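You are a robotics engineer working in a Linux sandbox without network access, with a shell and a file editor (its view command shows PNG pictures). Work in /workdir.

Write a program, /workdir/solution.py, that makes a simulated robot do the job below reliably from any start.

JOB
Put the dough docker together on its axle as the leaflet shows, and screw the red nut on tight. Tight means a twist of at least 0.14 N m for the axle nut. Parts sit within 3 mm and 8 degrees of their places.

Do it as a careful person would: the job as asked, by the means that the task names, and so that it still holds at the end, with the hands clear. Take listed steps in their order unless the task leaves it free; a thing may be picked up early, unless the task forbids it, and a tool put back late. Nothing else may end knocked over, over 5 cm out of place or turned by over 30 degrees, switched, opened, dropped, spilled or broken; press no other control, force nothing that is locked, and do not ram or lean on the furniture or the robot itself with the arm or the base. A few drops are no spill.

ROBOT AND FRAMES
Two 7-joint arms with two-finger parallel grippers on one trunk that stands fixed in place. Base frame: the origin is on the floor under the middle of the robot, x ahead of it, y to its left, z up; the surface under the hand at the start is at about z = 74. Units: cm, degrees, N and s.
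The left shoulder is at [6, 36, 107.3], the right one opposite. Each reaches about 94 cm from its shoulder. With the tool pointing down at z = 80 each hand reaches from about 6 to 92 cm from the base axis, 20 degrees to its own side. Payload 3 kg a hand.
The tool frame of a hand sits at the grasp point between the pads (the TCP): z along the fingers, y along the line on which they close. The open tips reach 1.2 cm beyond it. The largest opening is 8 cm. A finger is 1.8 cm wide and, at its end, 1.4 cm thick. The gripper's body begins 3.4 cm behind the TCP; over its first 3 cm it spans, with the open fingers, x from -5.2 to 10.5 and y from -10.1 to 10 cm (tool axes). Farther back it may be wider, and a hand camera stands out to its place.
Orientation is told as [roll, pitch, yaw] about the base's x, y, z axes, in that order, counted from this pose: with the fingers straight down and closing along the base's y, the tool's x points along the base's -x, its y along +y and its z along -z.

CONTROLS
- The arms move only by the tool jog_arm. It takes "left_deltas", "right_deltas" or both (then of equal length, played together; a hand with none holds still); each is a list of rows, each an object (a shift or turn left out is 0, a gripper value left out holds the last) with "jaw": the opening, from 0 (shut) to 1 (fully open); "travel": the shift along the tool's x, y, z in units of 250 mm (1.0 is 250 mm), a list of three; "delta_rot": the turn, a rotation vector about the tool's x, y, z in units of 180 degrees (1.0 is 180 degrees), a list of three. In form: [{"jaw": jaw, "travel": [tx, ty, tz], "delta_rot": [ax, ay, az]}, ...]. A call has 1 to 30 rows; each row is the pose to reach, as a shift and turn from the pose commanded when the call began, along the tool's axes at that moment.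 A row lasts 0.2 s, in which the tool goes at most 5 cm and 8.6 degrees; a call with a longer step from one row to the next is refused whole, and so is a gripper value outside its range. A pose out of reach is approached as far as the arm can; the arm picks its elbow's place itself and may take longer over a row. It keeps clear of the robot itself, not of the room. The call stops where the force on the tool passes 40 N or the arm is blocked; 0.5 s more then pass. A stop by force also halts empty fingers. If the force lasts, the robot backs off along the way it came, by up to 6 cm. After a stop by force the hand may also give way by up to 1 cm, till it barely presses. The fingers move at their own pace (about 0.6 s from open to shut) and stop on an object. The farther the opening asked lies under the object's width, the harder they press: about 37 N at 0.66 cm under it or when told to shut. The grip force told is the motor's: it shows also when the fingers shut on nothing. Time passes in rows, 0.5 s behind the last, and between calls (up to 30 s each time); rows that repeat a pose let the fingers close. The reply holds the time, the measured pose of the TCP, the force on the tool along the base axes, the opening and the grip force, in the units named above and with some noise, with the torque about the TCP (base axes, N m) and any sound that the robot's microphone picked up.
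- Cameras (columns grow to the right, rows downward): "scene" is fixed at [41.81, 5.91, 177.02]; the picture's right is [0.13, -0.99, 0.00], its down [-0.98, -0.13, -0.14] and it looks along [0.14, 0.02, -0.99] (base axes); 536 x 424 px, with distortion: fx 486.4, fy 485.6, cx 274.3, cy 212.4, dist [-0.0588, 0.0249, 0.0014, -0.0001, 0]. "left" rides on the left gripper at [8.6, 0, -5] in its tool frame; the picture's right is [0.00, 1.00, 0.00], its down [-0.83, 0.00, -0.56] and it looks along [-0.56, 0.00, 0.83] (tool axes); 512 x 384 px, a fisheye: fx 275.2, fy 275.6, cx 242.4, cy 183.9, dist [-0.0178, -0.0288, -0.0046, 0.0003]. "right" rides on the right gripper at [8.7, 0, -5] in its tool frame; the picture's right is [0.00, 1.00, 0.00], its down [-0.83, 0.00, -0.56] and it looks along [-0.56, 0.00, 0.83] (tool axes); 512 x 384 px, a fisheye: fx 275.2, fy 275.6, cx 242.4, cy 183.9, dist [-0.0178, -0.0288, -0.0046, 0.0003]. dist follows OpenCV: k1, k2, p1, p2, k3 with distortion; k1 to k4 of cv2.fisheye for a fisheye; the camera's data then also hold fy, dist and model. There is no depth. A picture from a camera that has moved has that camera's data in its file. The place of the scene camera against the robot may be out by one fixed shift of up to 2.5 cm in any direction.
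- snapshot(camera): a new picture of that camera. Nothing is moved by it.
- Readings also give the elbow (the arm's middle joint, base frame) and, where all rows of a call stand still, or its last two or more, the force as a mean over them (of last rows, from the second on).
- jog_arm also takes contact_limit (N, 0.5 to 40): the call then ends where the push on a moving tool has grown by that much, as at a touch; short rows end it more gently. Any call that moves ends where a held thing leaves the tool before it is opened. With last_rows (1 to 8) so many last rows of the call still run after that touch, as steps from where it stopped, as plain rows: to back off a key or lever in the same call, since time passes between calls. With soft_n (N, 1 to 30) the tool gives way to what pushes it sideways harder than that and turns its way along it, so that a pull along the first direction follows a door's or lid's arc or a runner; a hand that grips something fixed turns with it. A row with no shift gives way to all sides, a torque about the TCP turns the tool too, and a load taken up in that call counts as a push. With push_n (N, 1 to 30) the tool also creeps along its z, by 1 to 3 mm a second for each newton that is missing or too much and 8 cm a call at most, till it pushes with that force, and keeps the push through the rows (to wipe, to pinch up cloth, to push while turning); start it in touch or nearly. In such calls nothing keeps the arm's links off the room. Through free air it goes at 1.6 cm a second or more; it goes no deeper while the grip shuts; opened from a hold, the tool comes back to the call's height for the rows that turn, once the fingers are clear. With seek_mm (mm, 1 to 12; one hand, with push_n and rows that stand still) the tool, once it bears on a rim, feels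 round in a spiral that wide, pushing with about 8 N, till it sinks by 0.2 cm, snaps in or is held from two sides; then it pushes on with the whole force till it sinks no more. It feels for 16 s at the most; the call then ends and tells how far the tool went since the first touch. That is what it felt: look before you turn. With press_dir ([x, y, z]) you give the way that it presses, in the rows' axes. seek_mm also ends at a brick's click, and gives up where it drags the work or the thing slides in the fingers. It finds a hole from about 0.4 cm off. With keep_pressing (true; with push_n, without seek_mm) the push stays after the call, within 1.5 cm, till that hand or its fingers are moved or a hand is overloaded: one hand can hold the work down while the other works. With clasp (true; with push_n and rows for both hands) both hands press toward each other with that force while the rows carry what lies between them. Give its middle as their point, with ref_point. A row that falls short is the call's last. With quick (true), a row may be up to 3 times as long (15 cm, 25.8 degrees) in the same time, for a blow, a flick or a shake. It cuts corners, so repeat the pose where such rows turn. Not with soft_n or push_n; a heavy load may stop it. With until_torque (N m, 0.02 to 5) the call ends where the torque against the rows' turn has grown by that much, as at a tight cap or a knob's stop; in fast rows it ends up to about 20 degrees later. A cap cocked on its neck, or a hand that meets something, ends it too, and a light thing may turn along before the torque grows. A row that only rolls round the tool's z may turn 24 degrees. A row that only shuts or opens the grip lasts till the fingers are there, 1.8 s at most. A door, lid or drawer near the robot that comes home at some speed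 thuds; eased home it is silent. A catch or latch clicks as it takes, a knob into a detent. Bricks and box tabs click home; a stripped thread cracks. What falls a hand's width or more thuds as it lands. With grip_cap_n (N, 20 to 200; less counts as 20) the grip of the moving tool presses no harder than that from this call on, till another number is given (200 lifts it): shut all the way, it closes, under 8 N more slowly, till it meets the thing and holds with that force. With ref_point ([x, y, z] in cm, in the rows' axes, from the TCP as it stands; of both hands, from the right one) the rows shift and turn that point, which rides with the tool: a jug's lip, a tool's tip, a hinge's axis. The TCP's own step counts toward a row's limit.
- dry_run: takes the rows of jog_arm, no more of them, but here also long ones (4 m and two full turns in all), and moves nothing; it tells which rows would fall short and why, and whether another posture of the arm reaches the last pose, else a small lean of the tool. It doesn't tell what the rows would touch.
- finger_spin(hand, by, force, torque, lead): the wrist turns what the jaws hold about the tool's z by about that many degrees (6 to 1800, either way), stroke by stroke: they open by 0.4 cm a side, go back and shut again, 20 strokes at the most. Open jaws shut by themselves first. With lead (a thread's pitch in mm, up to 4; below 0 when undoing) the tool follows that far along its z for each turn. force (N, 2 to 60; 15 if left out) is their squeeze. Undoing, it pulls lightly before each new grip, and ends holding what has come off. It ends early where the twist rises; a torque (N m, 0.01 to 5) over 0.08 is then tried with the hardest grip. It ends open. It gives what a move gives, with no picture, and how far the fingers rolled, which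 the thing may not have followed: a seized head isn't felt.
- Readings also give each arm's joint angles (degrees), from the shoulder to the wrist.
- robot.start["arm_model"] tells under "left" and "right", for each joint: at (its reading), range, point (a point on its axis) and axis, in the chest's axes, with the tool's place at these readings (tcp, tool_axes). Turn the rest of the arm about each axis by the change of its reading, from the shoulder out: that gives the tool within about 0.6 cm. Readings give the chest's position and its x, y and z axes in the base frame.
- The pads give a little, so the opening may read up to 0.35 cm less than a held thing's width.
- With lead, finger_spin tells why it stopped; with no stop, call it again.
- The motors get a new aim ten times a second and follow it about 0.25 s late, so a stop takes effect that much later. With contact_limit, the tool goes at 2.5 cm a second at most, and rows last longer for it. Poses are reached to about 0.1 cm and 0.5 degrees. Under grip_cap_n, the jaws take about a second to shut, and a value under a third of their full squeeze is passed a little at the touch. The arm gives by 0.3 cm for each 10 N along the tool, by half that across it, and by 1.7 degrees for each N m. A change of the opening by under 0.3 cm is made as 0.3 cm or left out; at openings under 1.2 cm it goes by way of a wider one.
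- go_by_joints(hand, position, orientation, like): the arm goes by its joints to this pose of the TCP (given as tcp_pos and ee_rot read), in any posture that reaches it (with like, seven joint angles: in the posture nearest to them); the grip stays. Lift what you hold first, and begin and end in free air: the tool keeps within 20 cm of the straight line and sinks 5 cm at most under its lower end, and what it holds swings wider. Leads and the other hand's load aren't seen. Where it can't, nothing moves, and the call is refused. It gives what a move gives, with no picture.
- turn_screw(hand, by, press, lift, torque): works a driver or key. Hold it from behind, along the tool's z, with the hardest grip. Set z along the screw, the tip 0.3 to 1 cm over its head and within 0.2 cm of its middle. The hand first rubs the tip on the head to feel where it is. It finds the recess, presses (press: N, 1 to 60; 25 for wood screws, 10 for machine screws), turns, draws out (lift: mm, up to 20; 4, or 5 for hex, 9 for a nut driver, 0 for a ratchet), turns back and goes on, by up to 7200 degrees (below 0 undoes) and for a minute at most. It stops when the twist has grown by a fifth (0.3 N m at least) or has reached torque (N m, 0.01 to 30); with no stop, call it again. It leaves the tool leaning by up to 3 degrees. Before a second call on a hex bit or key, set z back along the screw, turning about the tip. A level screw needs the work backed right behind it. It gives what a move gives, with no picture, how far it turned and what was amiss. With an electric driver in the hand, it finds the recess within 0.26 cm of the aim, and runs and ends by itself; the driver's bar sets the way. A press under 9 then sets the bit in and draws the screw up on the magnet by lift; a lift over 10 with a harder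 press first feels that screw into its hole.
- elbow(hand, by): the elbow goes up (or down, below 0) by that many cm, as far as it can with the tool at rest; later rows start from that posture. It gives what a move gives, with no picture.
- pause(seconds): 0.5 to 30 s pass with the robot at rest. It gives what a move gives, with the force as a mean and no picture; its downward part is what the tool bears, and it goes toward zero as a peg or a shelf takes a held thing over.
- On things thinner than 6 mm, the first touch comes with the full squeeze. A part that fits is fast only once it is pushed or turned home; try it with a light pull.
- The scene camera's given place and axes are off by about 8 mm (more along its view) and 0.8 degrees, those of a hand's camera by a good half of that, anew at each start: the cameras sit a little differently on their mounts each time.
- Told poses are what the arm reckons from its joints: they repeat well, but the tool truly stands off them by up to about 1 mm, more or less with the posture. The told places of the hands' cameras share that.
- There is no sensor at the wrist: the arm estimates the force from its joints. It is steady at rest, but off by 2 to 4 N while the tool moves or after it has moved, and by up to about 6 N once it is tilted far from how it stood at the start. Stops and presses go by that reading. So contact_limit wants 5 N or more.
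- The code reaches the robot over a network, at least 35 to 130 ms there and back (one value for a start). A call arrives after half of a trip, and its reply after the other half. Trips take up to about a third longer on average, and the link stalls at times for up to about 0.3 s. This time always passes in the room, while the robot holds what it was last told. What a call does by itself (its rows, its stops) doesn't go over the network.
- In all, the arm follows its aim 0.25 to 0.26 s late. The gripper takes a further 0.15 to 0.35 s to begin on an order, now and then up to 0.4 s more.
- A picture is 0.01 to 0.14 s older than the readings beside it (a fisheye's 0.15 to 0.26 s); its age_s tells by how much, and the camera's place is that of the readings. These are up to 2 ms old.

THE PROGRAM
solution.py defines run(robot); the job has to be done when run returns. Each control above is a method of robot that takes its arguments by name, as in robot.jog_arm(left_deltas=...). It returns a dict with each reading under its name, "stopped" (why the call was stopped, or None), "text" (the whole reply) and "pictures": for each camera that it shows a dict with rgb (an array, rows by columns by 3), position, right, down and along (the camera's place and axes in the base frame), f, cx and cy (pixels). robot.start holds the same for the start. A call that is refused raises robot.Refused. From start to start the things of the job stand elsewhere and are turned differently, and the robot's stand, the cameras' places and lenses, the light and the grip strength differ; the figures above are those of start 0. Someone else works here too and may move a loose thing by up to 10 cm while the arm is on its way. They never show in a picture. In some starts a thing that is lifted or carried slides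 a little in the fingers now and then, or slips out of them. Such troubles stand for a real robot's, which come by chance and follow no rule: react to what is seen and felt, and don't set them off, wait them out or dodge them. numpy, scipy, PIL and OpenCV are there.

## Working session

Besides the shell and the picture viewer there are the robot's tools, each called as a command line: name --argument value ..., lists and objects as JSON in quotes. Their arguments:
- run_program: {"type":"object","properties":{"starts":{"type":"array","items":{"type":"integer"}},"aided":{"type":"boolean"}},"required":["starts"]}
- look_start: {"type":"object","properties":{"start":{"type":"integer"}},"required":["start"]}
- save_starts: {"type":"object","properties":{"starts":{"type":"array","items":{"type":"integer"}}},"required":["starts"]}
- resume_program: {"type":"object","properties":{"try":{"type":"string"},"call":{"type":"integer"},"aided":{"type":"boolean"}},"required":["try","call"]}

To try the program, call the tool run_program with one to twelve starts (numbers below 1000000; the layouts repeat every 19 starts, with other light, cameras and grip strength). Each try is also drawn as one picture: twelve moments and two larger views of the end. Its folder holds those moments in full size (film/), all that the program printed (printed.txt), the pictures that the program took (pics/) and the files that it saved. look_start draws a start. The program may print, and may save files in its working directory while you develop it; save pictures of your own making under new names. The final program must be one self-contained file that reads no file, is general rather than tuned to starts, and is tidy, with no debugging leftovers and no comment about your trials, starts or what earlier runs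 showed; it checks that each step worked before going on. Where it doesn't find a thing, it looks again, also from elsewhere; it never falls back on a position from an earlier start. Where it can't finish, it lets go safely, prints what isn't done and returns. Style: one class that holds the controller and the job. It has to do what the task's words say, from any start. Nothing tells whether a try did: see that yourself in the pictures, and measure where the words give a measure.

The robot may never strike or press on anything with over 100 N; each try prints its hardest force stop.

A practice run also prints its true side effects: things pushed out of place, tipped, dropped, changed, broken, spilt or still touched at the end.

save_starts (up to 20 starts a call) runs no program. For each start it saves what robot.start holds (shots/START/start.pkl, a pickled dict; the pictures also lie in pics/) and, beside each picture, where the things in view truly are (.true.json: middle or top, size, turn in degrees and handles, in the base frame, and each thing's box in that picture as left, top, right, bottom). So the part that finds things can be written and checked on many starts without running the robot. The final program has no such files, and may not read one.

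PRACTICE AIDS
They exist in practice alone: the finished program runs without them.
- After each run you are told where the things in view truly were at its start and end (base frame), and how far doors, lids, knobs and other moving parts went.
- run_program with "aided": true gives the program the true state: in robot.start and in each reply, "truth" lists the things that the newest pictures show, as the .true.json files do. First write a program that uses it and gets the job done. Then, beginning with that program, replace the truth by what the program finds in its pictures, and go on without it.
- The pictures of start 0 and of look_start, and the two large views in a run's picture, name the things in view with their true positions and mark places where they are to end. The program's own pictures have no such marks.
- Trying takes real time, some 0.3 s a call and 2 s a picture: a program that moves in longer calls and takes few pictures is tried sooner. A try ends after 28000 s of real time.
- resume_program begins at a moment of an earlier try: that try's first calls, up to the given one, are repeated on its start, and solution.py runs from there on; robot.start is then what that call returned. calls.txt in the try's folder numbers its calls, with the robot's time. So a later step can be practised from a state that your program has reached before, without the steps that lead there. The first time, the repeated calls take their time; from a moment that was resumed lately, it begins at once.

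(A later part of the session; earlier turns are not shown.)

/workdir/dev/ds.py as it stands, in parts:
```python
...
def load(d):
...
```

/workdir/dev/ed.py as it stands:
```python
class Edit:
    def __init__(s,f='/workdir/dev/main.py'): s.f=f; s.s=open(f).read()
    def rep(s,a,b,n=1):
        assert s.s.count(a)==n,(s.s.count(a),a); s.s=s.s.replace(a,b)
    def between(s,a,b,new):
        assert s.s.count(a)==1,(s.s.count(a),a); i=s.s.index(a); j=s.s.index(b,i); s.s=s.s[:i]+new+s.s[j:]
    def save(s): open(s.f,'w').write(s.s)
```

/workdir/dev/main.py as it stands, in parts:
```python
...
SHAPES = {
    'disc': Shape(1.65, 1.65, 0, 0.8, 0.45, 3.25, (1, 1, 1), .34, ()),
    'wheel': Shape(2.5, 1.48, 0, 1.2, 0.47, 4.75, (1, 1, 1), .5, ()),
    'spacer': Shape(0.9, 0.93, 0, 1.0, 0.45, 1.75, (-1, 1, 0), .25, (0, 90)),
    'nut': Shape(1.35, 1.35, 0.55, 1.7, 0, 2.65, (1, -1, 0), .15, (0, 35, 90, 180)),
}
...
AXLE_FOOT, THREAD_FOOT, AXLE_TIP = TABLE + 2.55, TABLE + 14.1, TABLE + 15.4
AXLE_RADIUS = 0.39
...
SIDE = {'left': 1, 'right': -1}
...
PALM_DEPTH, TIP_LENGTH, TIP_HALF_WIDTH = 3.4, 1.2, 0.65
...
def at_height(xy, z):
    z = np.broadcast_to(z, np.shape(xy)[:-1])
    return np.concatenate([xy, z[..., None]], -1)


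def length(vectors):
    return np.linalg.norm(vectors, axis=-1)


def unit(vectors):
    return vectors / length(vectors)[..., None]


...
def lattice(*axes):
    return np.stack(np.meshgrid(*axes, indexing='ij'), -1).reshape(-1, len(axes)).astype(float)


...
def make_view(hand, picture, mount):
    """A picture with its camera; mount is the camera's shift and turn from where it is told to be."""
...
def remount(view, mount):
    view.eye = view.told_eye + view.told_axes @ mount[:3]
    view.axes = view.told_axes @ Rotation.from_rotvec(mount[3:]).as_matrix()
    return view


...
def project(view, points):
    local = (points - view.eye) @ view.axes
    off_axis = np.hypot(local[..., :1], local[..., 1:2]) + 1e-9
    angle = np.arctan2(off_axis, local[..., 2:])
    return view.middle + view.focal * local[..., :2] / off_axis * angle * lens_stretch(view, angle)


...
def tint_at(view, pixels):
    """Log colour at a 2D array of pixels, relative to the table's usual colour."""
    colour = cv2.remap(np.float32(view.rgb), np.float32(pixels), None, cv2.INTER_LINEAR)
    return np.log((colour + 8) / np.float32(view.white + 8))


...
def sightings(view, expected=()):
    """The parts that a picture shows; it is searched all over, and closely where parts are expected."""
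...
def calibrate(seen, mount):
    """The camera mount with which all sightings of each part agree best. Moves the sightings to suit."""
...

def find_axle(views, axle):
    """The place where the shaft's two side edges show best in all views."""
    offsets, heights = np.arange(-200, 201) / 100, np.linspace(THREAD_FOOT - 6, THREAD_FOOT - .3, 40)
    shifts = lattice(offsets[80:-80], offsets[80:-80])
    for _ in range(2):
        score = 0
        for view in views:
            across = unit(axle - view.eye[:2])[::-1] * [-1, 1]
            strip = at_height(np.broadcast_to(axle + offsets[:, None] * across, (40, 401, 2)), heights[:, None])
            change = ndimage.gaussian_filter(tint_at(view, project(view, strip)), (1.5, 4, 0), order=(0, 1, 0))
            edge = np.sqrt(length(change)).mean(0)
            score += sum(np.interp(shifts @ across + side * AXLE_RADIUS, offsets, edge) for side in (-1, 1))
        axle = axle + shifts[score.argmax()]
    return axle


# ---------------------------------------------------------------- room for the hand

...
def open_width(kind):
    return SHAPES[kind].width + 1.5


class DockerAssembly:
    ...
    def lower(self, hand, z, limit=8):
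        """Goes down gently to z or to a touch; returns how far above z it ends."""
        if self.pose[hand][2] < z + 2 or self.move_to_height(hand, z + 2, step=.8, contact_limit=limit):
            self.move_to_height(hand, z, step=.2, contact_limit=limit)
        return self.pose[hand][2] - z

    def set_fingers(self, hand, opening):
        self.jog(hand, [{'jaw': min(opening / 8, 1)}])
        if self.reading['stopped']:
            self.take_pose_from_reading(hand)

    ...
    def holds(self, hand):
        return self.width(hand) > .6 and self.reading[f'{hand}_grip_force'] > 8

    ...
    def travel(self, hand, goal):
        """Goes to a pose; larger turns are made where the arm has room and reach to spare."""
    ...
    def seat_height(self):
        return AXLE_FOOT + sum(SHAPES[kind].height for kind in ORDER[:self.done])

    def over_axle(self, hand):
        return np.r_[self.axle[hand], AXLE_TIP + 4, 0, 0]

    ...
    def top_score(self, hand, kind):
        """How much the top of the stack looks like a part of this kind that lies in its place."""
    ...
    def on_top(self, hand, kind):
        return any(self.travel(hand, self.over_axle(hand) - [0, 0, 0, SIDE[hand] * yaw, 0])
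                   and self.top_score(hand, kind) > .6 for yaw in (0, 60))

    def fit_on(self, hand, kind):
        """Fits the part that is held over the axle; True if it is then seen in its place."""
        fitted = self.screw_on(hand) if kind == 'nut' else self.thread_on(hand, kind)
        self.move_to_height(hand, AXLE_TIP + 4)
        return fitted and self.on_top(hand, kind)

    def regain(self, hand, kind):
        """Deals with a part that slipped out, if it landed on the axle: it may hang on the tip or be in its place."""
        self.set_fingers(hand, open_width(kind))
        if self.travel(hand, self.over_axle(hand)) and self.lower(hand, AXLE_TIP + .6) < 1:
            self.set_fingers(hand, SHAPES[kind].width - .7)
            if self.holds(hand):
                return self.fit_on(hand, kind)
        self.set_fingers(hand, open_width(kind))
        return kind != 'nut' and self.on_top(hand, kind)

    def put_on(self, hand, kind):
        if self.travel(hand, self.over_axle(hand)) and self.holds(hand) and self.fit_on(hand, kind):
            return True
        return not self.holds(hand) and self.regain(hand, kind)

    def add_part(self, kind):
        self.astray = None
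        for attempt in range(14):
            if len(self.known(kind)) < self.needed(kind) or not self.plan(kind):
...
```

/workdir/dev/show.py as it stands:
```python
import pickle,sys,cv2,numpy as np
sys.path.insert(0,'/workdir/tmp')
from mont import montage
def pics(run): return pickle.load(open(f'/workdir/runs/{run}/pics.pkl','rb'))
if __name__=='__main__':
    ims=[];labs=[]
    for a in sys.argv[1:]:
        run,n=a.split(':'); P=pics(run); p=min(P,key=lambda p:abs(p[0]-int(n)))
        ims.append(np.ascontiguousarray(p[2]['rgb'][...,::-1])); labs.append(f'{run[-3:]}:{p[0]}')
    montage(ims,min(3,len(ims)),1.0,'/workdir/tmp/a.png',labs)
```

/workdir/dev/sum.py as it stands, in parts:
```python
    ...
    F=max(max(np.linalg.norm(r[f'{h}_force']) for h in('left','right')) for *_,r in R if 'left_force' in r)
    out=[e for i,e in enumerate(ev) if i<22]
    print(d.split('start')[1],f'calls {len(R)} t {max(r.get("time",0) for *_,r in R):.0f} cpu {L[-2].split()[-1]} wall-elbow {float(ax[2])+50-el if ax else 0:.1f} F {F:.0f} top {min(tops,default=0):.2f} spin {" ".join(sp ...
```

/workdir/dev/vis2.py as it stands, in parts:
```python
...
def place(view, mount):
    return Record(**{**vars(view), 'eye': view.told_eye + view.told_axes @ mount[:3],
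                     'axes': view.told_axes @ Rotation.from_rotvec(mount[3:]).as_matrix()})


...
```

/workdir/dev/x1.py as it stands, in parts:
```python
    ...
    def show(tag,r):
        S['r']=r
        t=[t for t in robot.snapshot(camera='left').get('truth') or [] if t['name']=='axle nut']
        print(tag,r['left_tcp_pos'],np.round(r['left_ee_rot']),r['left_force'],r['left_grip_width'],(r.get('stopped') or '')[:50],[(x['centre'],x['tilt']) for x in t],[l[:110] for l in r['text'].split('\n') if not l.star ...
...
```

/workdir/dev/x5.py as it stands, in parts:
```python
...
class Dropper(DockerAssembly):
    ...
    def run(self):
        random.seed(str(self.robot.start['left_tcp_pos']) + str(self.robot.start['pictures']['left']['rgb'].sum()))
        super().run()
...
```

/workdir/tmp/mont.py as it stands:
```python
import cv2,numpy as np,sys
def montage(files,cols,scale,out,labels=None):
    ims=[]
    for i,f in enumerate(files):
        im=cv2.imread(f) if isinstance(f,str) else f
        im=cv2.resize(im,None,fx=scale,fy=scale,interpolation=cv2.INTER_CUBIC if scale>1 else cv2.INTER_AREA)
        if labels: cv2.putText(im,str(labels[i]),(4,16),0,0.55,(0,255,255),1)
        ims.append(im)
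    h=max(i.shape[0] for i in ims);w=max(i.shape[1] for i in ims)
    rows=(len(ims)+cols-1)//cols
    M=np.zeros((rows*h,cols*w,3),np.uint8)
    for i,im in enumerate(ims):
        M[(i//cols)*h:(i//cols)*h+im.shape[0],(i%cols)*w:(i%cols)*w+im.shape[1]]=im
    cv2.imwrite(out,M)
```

```bash
cd /workdir && export OMP_NUM_THREADS=1 OPENBLAS_NUM_THREADS=1; sed -n 2,110p runs/028_start98/log.txt | grep -v "holds\|< approach\|> approach" | cut -c1-190
```

```text
 132   164.1 axle {'left': array([62.3,  1. ]), 'right': array([63.33,  1.03])} mount {'left': array([ 0.15,  0.34, -0.38,  0.  ,  0.01, -0.01]), 'right': array([-0.13, -0.43,  0.32,  0.01, 
 132   164.1 parts [<disc [ 43.26 -20.8   74.  ]> <disc [79.42 19.04 74.  ]> <spacer [ 71.48 -23.01  74.  ]> <wheel [76.78  0.81 74.  ]> <spacer [ 53.99 -24.03  74.  ]> <spacer [55.13 12.6  
 132   164.1 > make_room
 132   164.1     = best_grasp -> None
 132   164.1 > add_part disc
 132   164.1   = best_grasp -> <disc [79.42 19.04 74.  ] left [ 79.42  19.04  75.45 -20.     0.  ] rel=0 sure=True lean=0,0 direct=True cost=0.5>
 132   164.1     = best_grasp -> <disc [79.42 19.04 74.  ] left [ 79.42  19.04  75.45 -20.     0.  ] rel=0 sure=True lean=0,0 direct=True cost=0.5>
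 149   213.2     = best_grasp -> <disc [79.49 19.08 74.  ] left [ 79.49  19.08  75.45 -20.     0.  ] rel=0 sure=True lean=0,0 direct=True cost=0.0>
 149   213.2   > pick <disc [79.49 19.08 74.  ] left [ 79.49  19.08  75.45 -20.     0.  ] rel=0 sure=True lean=0,0 direct=True cost=0.0>
 152   220.5     = lower left 75.45 -> 0.00
 154   222.7   < pick True
 160   229.6   > thread_on left disc
 162   230.7     HELD end disc centre-tcp [-0.1 -0.  -1.1] tilt 0 w 3.27
 164   235.9     = lower left 86.60 15 -> 0.00
 165   237.1   < thread_on True
 168   239.2   = top_score left disc -> 0.46
 177   247.9   = top_score left disc -> 0.19
 177   247.9   > regain left disc
 185   258.1     = lower left 90.00 -> 0.00
 190   262.4     = top_score left disc -> 0.42
 197   269.1     = top_score left disc -> 0.16
 197   269.1   < regain False
 200   271.3   = best_grasp -> <disc [52.2 -0.4 74. ] left [  52.15   -0.47   75.6  -130.     20.  ] rel=20 sure=False lean=0,0 direct=False cost=-0.8>
 200   271.3     = best_grasp -> <disc [52.2 -0.4 74. ] left [  52.15   -0.47   75.6  -130.     20.  ] rel=20 sure=False lean=0,0 direct=False cost=-0.8>
 211   297.0     = best_grasp -> <disc [52.  -0.6 74. ] left [  51.97   -0.63   75.54 -130.     10.  ] rel=10 sure=False lean=0,0 direct=False cost=-1.1>
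 211   297.0   > pick <disc [52.  -0.6 74. ] left [  51.97   -0.63   75.54 -130.     10.  ] rel=10 sure=False lean=0,0 direct=False cost=-1.1>
 214   306.6     = lower left 75.54 -> 0.00
 216   309.4   < pick True
 216   309.4   > set_down left 10
 223   321.9     = lower left 75.54 -> 0.00
 229   327.3   = best_grasp -> <disc [43.47  4.91 74.  ] left [ 43.47   4.91  75.45 -60.     0.  ] rel=0 sure=True lean=0,0 direct=True cost=0.3>
 229   327.3     = best_grasp -> <disc [43.47  4.91 74.  ] left [ 43.47   4.91  75.45 -60.     0.  ] rel=0 sure=True lean=0,0 direct=True cost=0.3>
 233   331.1     = best_grasp -> <disc [43.46  4.92 74.  ] left [ 43.46   4.92  75.45 -60.     0.  ] rel=0 sure=True lean=0,0 direct=True cost=0.0>
 233   331.1   > pick <disc [43.46  4.92 74.  ] left [ 43.46   4.92  75.45 -60.     0.  ] rel=0 sure=True lean=0,0 direct=True cost=0.0>
 236   338.2     = lower left 75.45 -> 0.00
 238   341.0   < pick True
 243   349.3   ! DROP at [52.94  2.99 83.43] []
 243   349.3   > regain left disc
 250   359.0     = lower left 90.00 -> 0.00
 255   363.4     = top_score left disc -> 0.49
 264   372.1     = top_score left disc -> 0.18
 264   372.1   < regain False
 267   374.0   = best_grasp -> <disc [ 43.24 -20.8   74.  ] right [ 43.24 -20.8   75.45  30.     0.  ] rel=0 sure=True lean=0,0 direct=True cost=0.9>
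 267   374.0     = best_grasp -> <disc [ 43.24 -20.8   74.  ] right [ 43.24 -20.8   75.45  30.     0.  ] rel=0 sure=True lean=0,0 direct=True cost=0.9>
 284   397.4     = best_grasp -> <disc [ 43.18 -20.72  74.  ] right [ 43.18 -20.72  75.45  30.     0.  ] rel=0 sure=True lean=0,0 direct=True cost=0.4>
 284   397.4   > pick <disc [ 43.18 -20.72  74.  ] right [ 43.18 -20.72  75.45  30.     0.  ] rel=0 sure=True lean=0,0 direct=True cost=0.4>
 287   404.5     = lower right 75.45 -> 0.00
 289   407.2   < pick True
 294   413.6   > thread_on right disc
 296   414.7     HELD end disc centre-tcp [-0.13 -0.03 -1.1 ] tilt 0 w 3.19
 298   420.0     = lower right 86.60 15 -> 0.00
 299   421.2   < thread_on True
 302   423.3   = top_score right disc -> 1.00
 302   423.3 > add_part wheel
 302   423.3   = best_grasp -> <wheel [64.61 23.76 74.  ] left [ 64.61  23.76  75.45 -22.94   0.  ] rel=0 sure=True lean=0,0 direct=True cost=0.5>
 302   423.3     = best_grasp -> <wheel [64.61 23.76 74.  ] left [ 64.61  23.76  75.45 -22.94   0.  ] rel=0 sure=True lean=0,0 direct=True cost=0.5>
 318   443.9     = best_grasp -> <wheel [64.69 23.71 74.  ] left [ 64.69  23.71  75.45 -23.03   0.  ] rel=0 sure=True lean=0,0 direct=True cost=0.0>
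 318   443.9   > pick <wheel [64.69 23.71 74.  ] left [ 64.69  23.71  75.45 -23.03   0.  ] rel=0 sure=True lean=0,0 direct=True cost=0.0>
 321   451.1     = lower left 75.45 -> 0.00
 323   453.8   < pick True
 330   461.3   > thread_on left wheel
 332   462.4     HELD pin wheel centre-tcp [-0.  -0.  -0.8] tilt 1 w 4.71
 333   464.8     ! jog_arm left row 6 (left hand): the force on the tool changed by as much as was asked pos [62.39 1.00 90.80] w 4.71 {}
 333   464.8     = lower left 86.60 15 -> 4.20
 334   482.0     ! jog_arm left  pos [62.60 1.52 90.86] w 4.71 {'the left tool went since the first touch': [0.18, 0.51, 0.05]}
 335   483.4     = feel_for_axle left -> -0.06
 336   484.6     ! jog_arm left row 2 (left hand): the force on the tool changed by as much as was asked pos [62.50 1.15 90.73] w 4.71 {}
 336   484.6     = lower left 86.60 15 -> 4.13
 336   484.6   < thread_on False
 337   485.4   > set_down left 0
```

```bash
cd /workdir && export OMP_NUM_THREADS=1 OPENBLAS_NUM_THREADS=1; python - <<'EOF'
import pickle
P=pickle.load(open('runs/028_start98/pics.pkl','rb'))
print([(p[0],p[1]) for p in P[:17]])
import subprocess
subprocess.run(['python','dev/show.py']+[f'028_start98:{p[0]}' for p in P[8:14]])
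EOF
grep -n " axle " runs/028_start98/log.txt | cut -c1-300
```

```text
[(5, 'left'), (12, 'left'), (15, 'left'), (22, 'left'), (31, 'right'), (38, 'right'), (41, 'right'), (48, 'right'), (60, 'left'), (69, 'left'), (78, 'left'), (87, 'left'), (106, 'right'), (114, 'right'), (123, 'right'), (132, 'right'), (149, 'left')]
2: 132   164.1 axle {'left': array([62.3,  1. ]), 'right': array([63.33,  1.03])} mount {'left': array([ 0.15,  0.34, -0.38,  0.  ,  0.01, -0.01]), 'right': array([-0.13, -0.43,  0.32,  0.01,  0.  ,  0.  ])}
```

View /workdir/tmp/a.png

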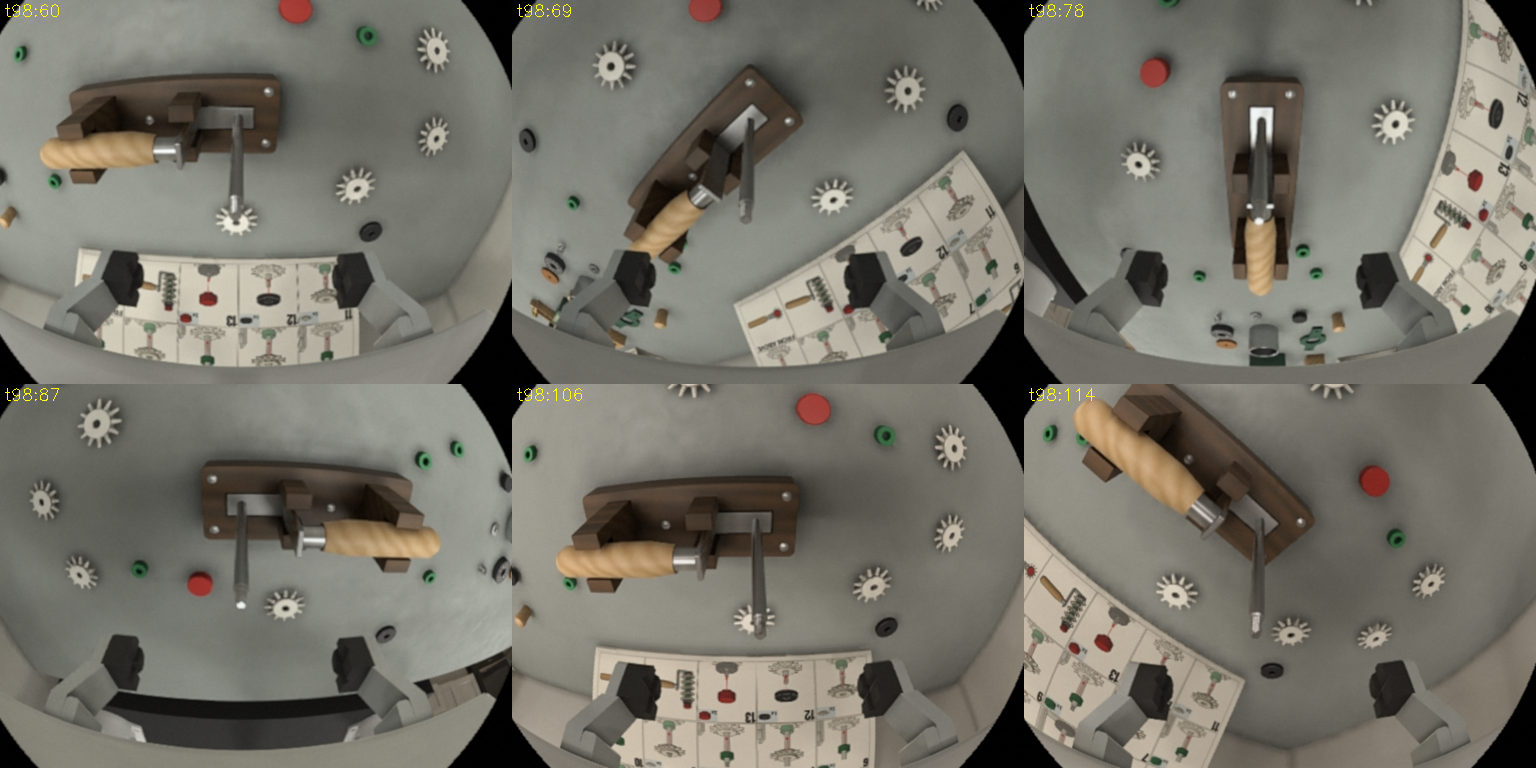

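```bash
cd /workdir && export OMP_NUM_THREADS=1 OPENBLAS_NUM_THREADS=1; cat > dev/t27.py <<'EOF'
"""collect over-axle views"""
import sys,re,glob,pickle
sys.path.insert(0,'/workdir/dev')
from main import *
out=[]
for run in sorted(glob.glob('/workdir/runs/0*_start*')):
    try: log=open(run+'/log.txt').read(); P=pickle.load(open(run+'/pics.pkl','rb')); R=pickle.load(open(run+'/readings.pkl','rb'))
    except Exception: continue
    l=[x for x in log.split('\n') if ' axle {' in x and ' mount ' in x]
    if not l: continue
    l=l[0]; n0=int(l.split()[0])
    try: ax=eval(l.split(' axle ')[1].split(' mount ')[0],{'array':np.array}); mount=eval(l.split(' mount ')[1],{'array':np.array})
    except Exception: continue
    a=np.mean(list(ax.values()),0); A=np.array([round((a[0]-3.3)/5)*5+3.3,round((a[1]-1)/5)*5+1])
    rd={r[0]:r[4] for r in R}
    allv={h:[p[2] for p in P if p[0]<=n0 and p[1]==h] for h in SIDE}
    for h in ax:
        ps=[p for p in P if p[0]<=n0 and p[1]==h][-4:]
        tcp=np.array(rd[ps[0][0]-1][f'{h}_tcp_pos'])
        if abs(tcp[2]-93.4)>.5: continue
        views=[make_view(h,p,np.zeros(6)) for p in allv[h]]
        m=np.zeros(6)
        for sized in (False,True,True):
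            m=calibrate([part for v in views for part in sightings(v) if (part.sure if sized else part.sharp)],m)
            for v in views: remount(v,m)
        for v in views: v.brown=None
        out.append((run[14:],h,A,tcp[:2],ax[h],views[-4:]))
        print(run[14:],h,(tcp[:2]-A).round(2),(ax[h]-A).round(2),flush=True)
pickle.dump(out,open('/workdir/tmp/axviews.pkl','wb'))
EOF
ls runs | cut -d_ -f1 | uniq -c | tr '\n' ' '; du -sh runs; df -h /workdir | tail -1; timeout 570 python dev/t27.py > tmp/o3.txt 2>&1; wc -l tmp/o3.txt; tail -3 tmp/o3.txt
```

```text
      1 002       1 003       1 004       1 005       1 006       1 007       1 008       1 009       1 010       1 011       1 012      10 013       9 014       3 015       1 016       1 017       1 018      12 019       1 020      10 021       1 022       8 023       8 024       9 025       8 026       8 027       8 028 6.2G	runs
/dev/vda        252G  8.1G   74G  10% /
37 tmp/o3.txt
021_start108 left [ 0.09 -0.04] [0.11 0.01]
021_start108 right [0.1  0.07] [-0.03  0.  ]
021_start109 left [-0.07  0.16] [ 0.04 -0.02]
```

```bash
cd /workdir && export OMP_NUM_THREADS=1 OPENBLAS_NUM_THREADS=1; python - <<'EOF'
s=open('dev/t27.py').read()
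a=s.index("        views=[make_view(h,p,np.zeros(6))"); b=s.index("        for v in views: v.brown=None")
s=s[:a]+"        views=[make_view(h,p,mount[h]) for p in allv[h][-4:]]\n"+s[b:]
open('dev/t27.py','w').write(s)
EOF
timeout 570 python dev/t27.py > tmp/o3.txt 2>&1; wc -l tmp/o3.txt; python - <<'EOF'
import pickle,numpy as np,sys
sys.path.insert(0,'dev'); import main
D=pickle.load(open('tmp/axviews.pkl','rb'))
np.set_printoptions(precision=2,suppress=True)
r=np.array([d[3]-d[2] for d in D if d[1]=='left']); print('rough',len(r),r.mean(0),r.std(0),abs(r).max(0))
for h in ('left','right'):
    r=np.array([d[4]-d[2] for d in D if d[1]==h]); print(h,len(r),np.median(r,0),np.percentile(np.linalg.norm(r,axis=1),[50,90,97,100]))
print([(d[0],d[1],(d[4]-d[2])) for d in D if np.linalg.norm(d[4]-d[2])>.17])
EOF
```

```text
144 tmp/o3.txt
rough 72 [0.   0.05] [0.11 0.1 ] [0.18 0.25]
left 72 [ 0.04 -0.01] [0.09 0.15 0.17 1.  ]
right 72 [-0.03  0.03] [0.08 0.17 0.25 0.26]
[('017_start95', 'right', array([-0.26,  0.04])), ('023_start116', 'right', array([-0.23, -0.03])), ('024_start100', 'right', array([-0.17,  0.07])), ('024_start95', 'right', array([-0.26,  0.05])), ('026_start212', 'right', array([-0.25, -0.02])), ('026_start219', 'left', array([ 0.16, -0.06])), ('027_start219', 'left', array([ 0.2 , -0.06])), ('028_start104', 'right', array([-0.19,  0.11])), ('028_start95', 'right', array([-0.25,  0.04])), ('028_start98', 'left', array([-1.,  0.]))]
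```

```bash
cd /workdir && export OMP_NUM_THREADS=1 OPENBLAS_NUM_THREADS=1; cat > dev/t28.py <<'EOF'
import sys,pickle
sys.path.insert(0,'/workdir/dev')
from main import *
np.set_printoptions(precision=2,suppress=True,linewidth=200)
D=pickle.load(open('/workdir/tmp/axviews.pkl','rb'))
def smap(views,axle,mode,lo=6):
    offsets, heights = np.arange(-200, 201) / 100, np.linspace(THREAD_FOOT - lo, THREAD_FOOT - .3, 40)
    shifts = lattice(offsets[80:-80:2], offsets[80:-80:2]); score=0
    for view in views:
        across = unit(axle - view.eye[:2])[::-1] * [-1, 1]
        strip = at_height(np.broadcast_to(axle + offsets[:, None] * across, (40, 401, 2)), heights[:, None])
        change = length(ndimage.gaussian_filter(tint_at(view, project(view, strip)), (1.5, 4, 0), order=(0, 1, 0)))
        k=39; L,R=np.roll(change,k,1),np.roll(change,-k,1)
        if mode=='old': p=(np.sqrt(L)+np.sqrt(R)).mean(0)
        elif mode=='geo': p=((L*R)**.25).mean(0)
        elif mode=='min': p=np.sqrt(np.minimum(L,R)).mean(0)
        elif mode=='log': p=(np.log(L+.001)+np.log(R+.001)).mean(0)
        elif mode=='sat': p=(L/(L+.005)*R/(R+.005)).mean(0)
        elif mode=='sat2': p=(L/(L+.01)*R/(R+.01)).mean(0)
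        elif mode=='out':
            o=np.sqrt(np.roll(change,k+15,1))+np.sqrt(np.roll(change,-k-15,1)); p=(np.sqrt(L)+np.sqrt(R)-o).mean(0)
        elif mode=='satout':
            s=change/(change+.005); e=np.roll(s,k,1)*np.roll(s,-k,1); o=(np.roll(s,k+15,1)+np.roll(s,-k-15,1))/2; p=(e*(1-o)).mean(0)
        score+=np.interp(shifts@across,offsets,p)
    return shifts,score
for mode,lo in [('old',6),('min',6),('log',6),('sat',6),('out',6),('satout',6),('out',10),('satout',10)]:
    E=[];Mg=[]
    for name,h,A,rough,est,views in D:
        sh,s=smap(views,rough,mode,lo); p=rough+sh; d=length(p-A)
        near=s[d<.35].max(); far=s[d>.5].max(); Mg.append((near-far)/(near-np.median(s))); E.append(p[d<.35][s[d<.35].argmax()]-A)
    E=np.array(E); print(mode,lo,'margin',np.percentile(Mg,[0,2,10,50]),'err',np.percentile(length(E),[50,90,97,100]),[D[i][:2] for i in np.argsort(Mg)[:2]],flush=True)
EOF
python dev/t28.py
```

```text
old 6 margin [-0.03  0.04  0.11  0.22] err [0.1  0.18 0.23 0.27] [('028_start98', 'left'), ('024_start96', 'left')]
min 6 margin [-0.08  0.07  0.14  0.26] err [0.09 0.17 0.2  0.26] [('024_start96', 'left'), ('028_start98', 'left')]
log 6 margin [-0.01  0.07  0.12  0.22] err [0.09 0.17 0.21 0.29] [('024_start96', 'left'), ('028_start98', 'left')]
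sat 6 margin [-0.01  0.06  0.12  0.25] err [0.1  0.16 0.2  0.29] [('024_start96', 'left'), ('028_start98', 'left')]
out 6 margin [0.01 0.08 0.13 0.22] err [0.09 0.17 0.21 0.29] [('026_start211', 'left'), ('025_start208', 'left')]
satout 6 margin [-0.    0.1   0.17  0.28] err [0.09 0.16 0.21 0.26] [('026_start211', 'left'), ('021_start113', 'left')]
out 10 margin [0.07 0.13 0.17 0.27] err [0.09 0.16 0.18 0.26] [('026_start211', 'left'), ('028_start95', 'right')]
satout 10 margin [0.16 0.2  0.24 0.32] err [0.09 0.17 0.2  0.26] [('023_start115', 'left'), ('026_start219', 'left')]
```

```bash
cd /workdir && export OMP_NUM_THREADS=1 OPENBLAS_NUM_THREADS=1; python - <<'EOF'
import sys; sys.path.insert(0,'dev')
from ed import Edit
e=Edit()
a=open('dev/main.py').read()
i=a.index('def find_axle'); j=a.index('# ---------------------------------------------------------------- room for the hand')
e.rep(a[i:j],'''def find_axle(views, axle):
    """The place near the rough one where all views show both side edges of the shaft, and none just outside them."""
    offsets, heights = np.arange(-160, 161) / 100, np.linspace(THREAD_FOOT - 10, THREAD_FOOT - .3, 40)
    shifts, score = lattice(offsets[100:-100], offsets[100:-100]), 0
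    for view in views:
        across = unit(axle - view.eye[:2])[::-1] * [-1, 1]
        strip = at_height(np.tile(axle + offsets[:, None] * across, (len(heights), 1, 1)), heights[:, None])
        change = length(ndimage.gaussian_filter(tint_at(view, project(view, strip)), (1.5, 4, 0), order=(0, 1, 0)))
        edges, beside = (np.array([np.roll(change / (change + .005), side * round(100 * radius), 1) for side in (-1, 1)])
                         for radius in (AXLE_RADIUS, AXLE_RADIUS + .15))
        score += np.interp(shifts @ across, offsets, (edges.prod(0) * (1 - beside.mean(0))).mean(0))
    return axle + shifts[score.argmax()]


''')
e.save()
EOF
python - <<'EOF'
import sys,pickle
sys.path.insert(0,'/workdir/dev')
from main import *
np.set_printoptions(precision=2,suppress=True,linewidth=200)
D=pickle.load(open('/workdir/tmp/axviews.pkl','rb'))
rng=np.random.default_rng(0)
for nz in (0,.25):
  E=np.array([find_axle(v,r+rng.uniform(-nz,nz,2))-A for n,h,A,r,e,v in D]); print(np.percentile(length(E),[50,90,97,100]), E.mean(0))
EOF
awk '$1>=180 && $1<=210 || $1>=495 && $1<=680' runs/028_start101/log.txt | grep -v "holds\|< approach\|> approach" | cut -c1-170
```

```text
[0.09 0.17 0.21 0.59] [0.01 0.01]
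[0.1  0.17 0.2  0.59] [0.   0.01]
 184   274.2   ! jog_arm left  pos [63.26 1.04 94.81] w 7.96 {'heard': 'thud'}
 187   278.5   ! DROP at [63.24  1.02 94.8 ] []
 187   278.5   > regain left disc
 191   284.7     = lower left 90.00 -> 0.00
 196   288.9     = top_score left disc -> 0.50
 203   295.5     = top_score left disc -> 0.11
 203   295.5   < regain False
 206   297.5   > search disc 1
 499   679.9   ! DROP at [63.34  1.05 93.36] []
 499   679.9   > regain left wheel
 503   685.9     = lower left 90.00 -> 0.00
 508   689.9     = top_score left wheel -> 0.09
 517   698.4     = top_score left wheel -> 0.05
 517   698.4   < regain False
 520   700.4   > search wheel 1
 598   805.0     = best_grasp -> <wheel [46.72 18.93 74.  ] left [ 46.72  18.93  75.45 -33.52   0.  ] rel=0 sure=True lean=0,0 direct=True cost=0.7>
 612   824.5     = best_grasp -> <wheel [46.78 18.93 74.  ] left [ 46.78  18.93  75.45 -33.59   0.  ] rel=0 sure=True lean=0,0 direct=True cost=0.2>
 612   824.5   > pick <wheel [46.78 18.93 74.  ] left [ 46.78  18.93  75.45 -33.59   0.  ] rel=0 sure=True lean=0,0 direct=True cost=0.2>
 615   832.2     = lower left 75.45 -> 0.00
 617   834.7   < pick True
 622   842.2   > thread_on left wheel
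 624   843.3     HELD pin wheel centre-tcp [ 0.07 -0.09 -0.8 ] tilt 1 w 4.71
 626   848.5     = lower left 86.60 15 -> 0.00
 627   849.7   < thread_on True
 630   851.7   = top_score left wheel -> 0.91
 630   851.7 > add_part spacer
 630   851.7   = best_grasp -> <spacer [44.23 -2.28 74.  ] right [44.23 -2.28 75.45 50.    0.  ] rel=0 sure=True lean=0,0 direct=True cost=0.5>
 630   851.7     = best_grasp -> <spacer [44.23 -2.28 74.  ] right [44.23 -2.28 75.45 50.    0.  ] rel=0 sure=True lean=0,0 direct=True cost=0.5>
 647   872.7     = best_grasp -> <spacer [44.3  -2.28 74.  ] right [44.3  -2.28 75.45 50.    0.  ] rel=0 sure=True lean=0,0 direct=True cost=0.0>
 647   872.7   > pick <spacer [44.3  -2.28 74.  ] right [44.3  -2.28 75.45 50.    0.  ] rel=0 sure=True lean=0,0 direct=True cost=0.0>
 650   879.6     = lower right 75.45 -> 0.00
 652   881.8   < pick True
 661   894.6   ! DROP at [63.22  0.98 93.45] []
 661   894.6   > regain right spacer
 665   900.5     = lower right 90.00 -> 0.00
 670   904.7     = top_score right spacer -> 0.88
 670   904.7   < regain True
 670   904.7 > add_part wheel
 670   904.7   > search wheel 0
```

```bash
cd /workdir && export OMP_NUM_THREADS=1 OPENBLAS_NUM_THREADS=1; python - <<'EOF'
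import sys,pickle
sys.path.insert(0,'/workdir/dev')
from main import *
np.set_printoptions(precision=2,suppress=True,linewidth=200)
D=pickle.load(open('/workdir/tmp/axviews.pkl','rb'))
for n,h,A,r,e,v in D:
    x=find_axle(v,r)-A
    if length(x)>.2: print(n,h,x,e-A,r-A)
for n,hand,pic,truth,*_ in pickle.load(open('runs/028_start101/pics.pkl','rb')):
    if n in (196,203,508,517,630,670): print(n,[(t['name'][-5:],t['centre'],t['tilt']) for t in truth if length(np.array(t['centre'][:2])-[63.3,1])<5 and 'frame' not in t['name']])
EOF
python dev/show.py 028_start101:196 028_start101:203 028_start101:508 028_start101:517 028_start101:630 028_start101:670
```

```text
019_start98 left [ 0.2  -0.06] [ 0.1  -0.04] [0.13 0.12]
026_start219 left [0.21 0.01] [ 0.16 -0.06] [ 0.04 -0.13]
027_start219 left [ 0.26 -0.01] [ 0.2  -0.06] [ 0.08 -0.07]
028_start98 left [ 0.21 -0.07] [-1.  0.] [0.14 0.12]
028_start98 right [-0.59  0.02] [0.03 0.03] [-0.93 -0.08]
196 []
203 []
508 [('wheel', [63.2, 0.8, 89.3], 42), ('wheel', [63.3, 1.1, 80.2], 0), ('pacer', [63.3, 1.1, 81.3], 0), ('wheel', [63.3, 1.1, 78.0], 0), (' disc', [63.3, 1.1, 77.0], 180)]
517 [('wheel', [63.2, 0.8, 89.3], 42), ('wheel', [63.3, 1.1, 80.2], 0), ('pacer', [63.3, 1.1, 81.3], 0), ('wheel', [63.3, 1.1, 78.0], 0), (' disc', [63.3, 1.1, 77.0], 180)]
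630 [('wheel', [63.3, 1.1, 82.3], 0), ('wheel', [63.3, 1.1, 80.2], 0), ('wheel', [63.3, 1.0, 83.5], 0), ('pacer', [63.3, 1.1, 81.2], 0), ('wheel', [63.3, 1.0, 78.0], 0), (' disc', [63.3, 1.0, 77.0], 180)]
670 [('wheel', [63.3, 1.1, 82.3], 0), ('pacer', [63.3, 1.1, 84.6], 0), ('wheel', [63.3, 1.1, 80.2], 0), ('wheel', [63.3, 1.0, 83.5], 0), ('pacer', [63.3, 1.1, 81.2], 0), ('wheel', [63.3, 1.0, 78.0], 0), (' disc', [63.3, 1.0, 77.0], 180)]
```

View /workdir/tmp/a.png

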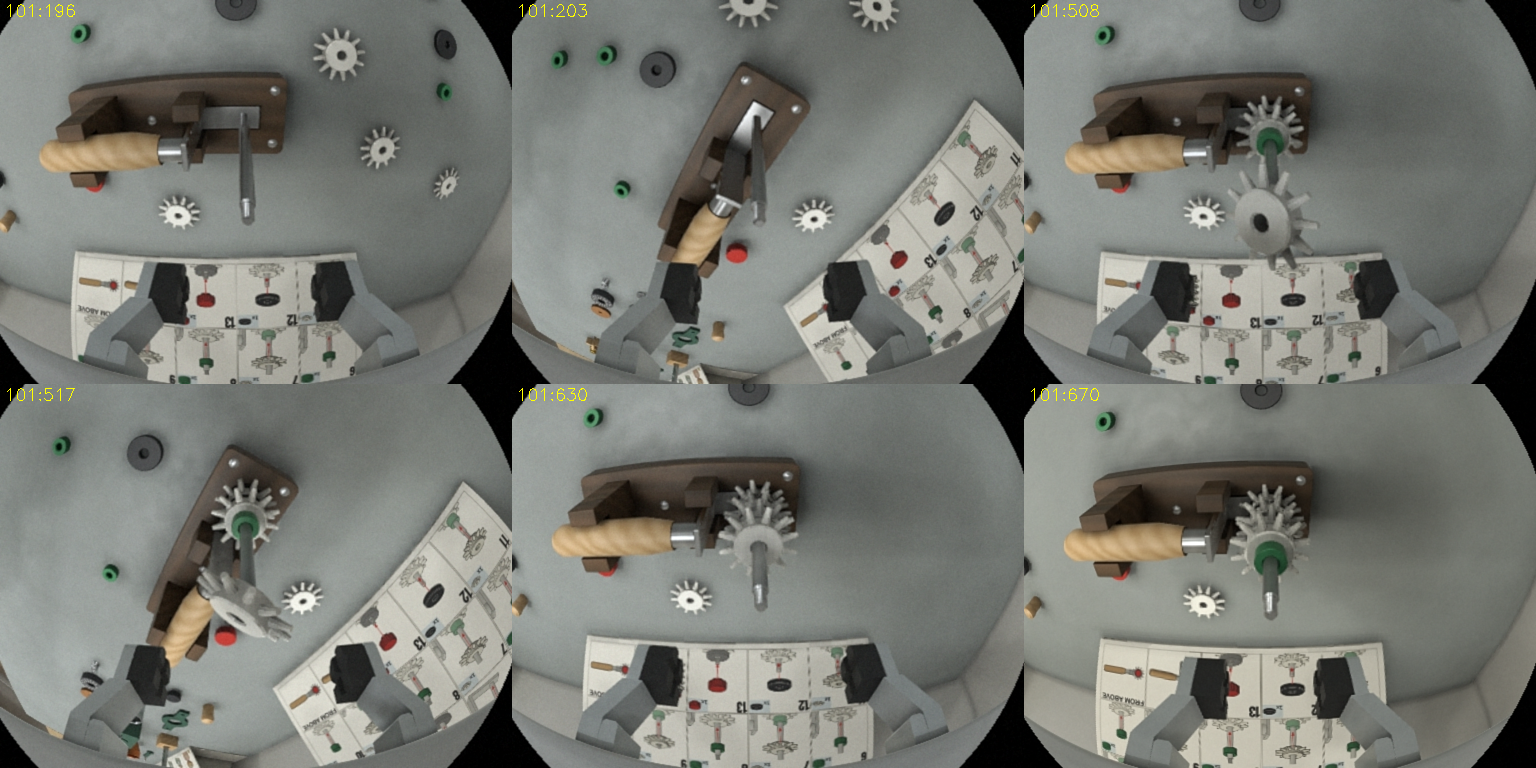

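```bash
cd /workdir && export OMP_NUM_THREADS=1 OPENBLAS_NUM_THREADS=1; cat runs/02[3-8]*/log.txt | grep "= top_score" | awk '{print $6,$8}' | python -c "
import sys,numpy as np,collections
d=collections.defaultdict(list)
for l in sys.stdin: k,v=l.split(); d[k].append(float(v))
for k,v in d.items():
    v=np.sort(v); print(k,len(v),'low',v[(v<=.6)&(v>.15)],'high',v[v>.6][:10])
"; python - <<'EOF'
import sys; sys.path.insert(0,'dev')
from ed import Edit
e=Edit()
a=open('dev/main.py').read()
i=a.index('    def regain'); j=a.index('    def put_on')
e.rep(a[i:j],'''    def regain(self, hand, kind):
        """Deals with a part that slipped out, in case it landed on the axle; True if it is then in its place.

        A nut that sits on the tip is gripped again. Fingers astride the shaft push any other part down it.
        """
        self.set_fingers(hand, open_width(kind) if kind == 'nut' else 1.4)
        if not self.travel(hand, self.over_axle(hand)):
            return False
        if kind != 'nut':
            self.lower(hand, max(self.seat_height() + SHAPES[kind].height + .3, AXLE_TIP - 1.5) + TIP_LENGTH)
        elif self.lower(hand, AXLE_TIP + .6) < 1:
            self.set_fingers(hand, SHAPES[kind].width - .7)
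            if self.holds(hand):
                return self.fit_on(hand, kind)
        self.set_fingers(hand, open_width(kind))
        return kind != 'nut' and self.on_top(hand, kind)

''')
e.rep("self.top_score(hand, kind) > .6","self.top_score(hand, kind) > .7")
e.save()
EOF
sed -i 's/if i<22\]/if i<40]/; s/len(ev)-22})/len(ev)-40})/; s/len(ev)>22/len(ev)>40/' dev/sum.py; python dev/sum.py 028 | grep "^109\|^207" | cut -c600-
```

```text
disc 85 low [0.16 0.18 0.19 0.2  0.23 0.26 0.28 0.33 0.34 0.35 0.36 0.38 0.42 0.46
 0.49 0.5 ] high [1. 1. 1. 1. 1. 1. 1. 1. 1. 1.]
wheel 199 low [0.35] high [0.72 0.87 0.88 0.89 0.89 0.9  0.91 0.92 0.93 0.93]
spacer 159 low [0.58] high [0.7  0.88 1.   1.   1.   1.   1.   1.   1.   1.  ]
nut 26 low [] high [1. 1. 1. 1. 1. 1. 1. 1. 1. 1.]
d; 9@847 SLIP z=88.11; 9@870 DROP at [65.1 -6.64 89.41] []; 9@895 regain False; 9@898 search; sd; 11@1002 DROP at [68.28 6.06 93.43] []; 11@1012 seek -0.07; 11@1033 regain True  
 []; 11@983 seek -0.08; 11@1004 regain True  
```

```bash
cd /workdir && sed -i 's/self.top_score(hand, kind) > .7 /self.top_score(hand, kind) > .75 /' dev/main.py && grep -n "top_score(hand, kind) >" dev/main.py; cat dev/main.py dev/debug.py dev/x5.py > solution.py; python -c "import solution"; rm -rf runs/00* runs/01[0-2]_*
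```

```text
942:                   and self.top_score(hand, kind) > .75 for yaw in (0, 60))
```

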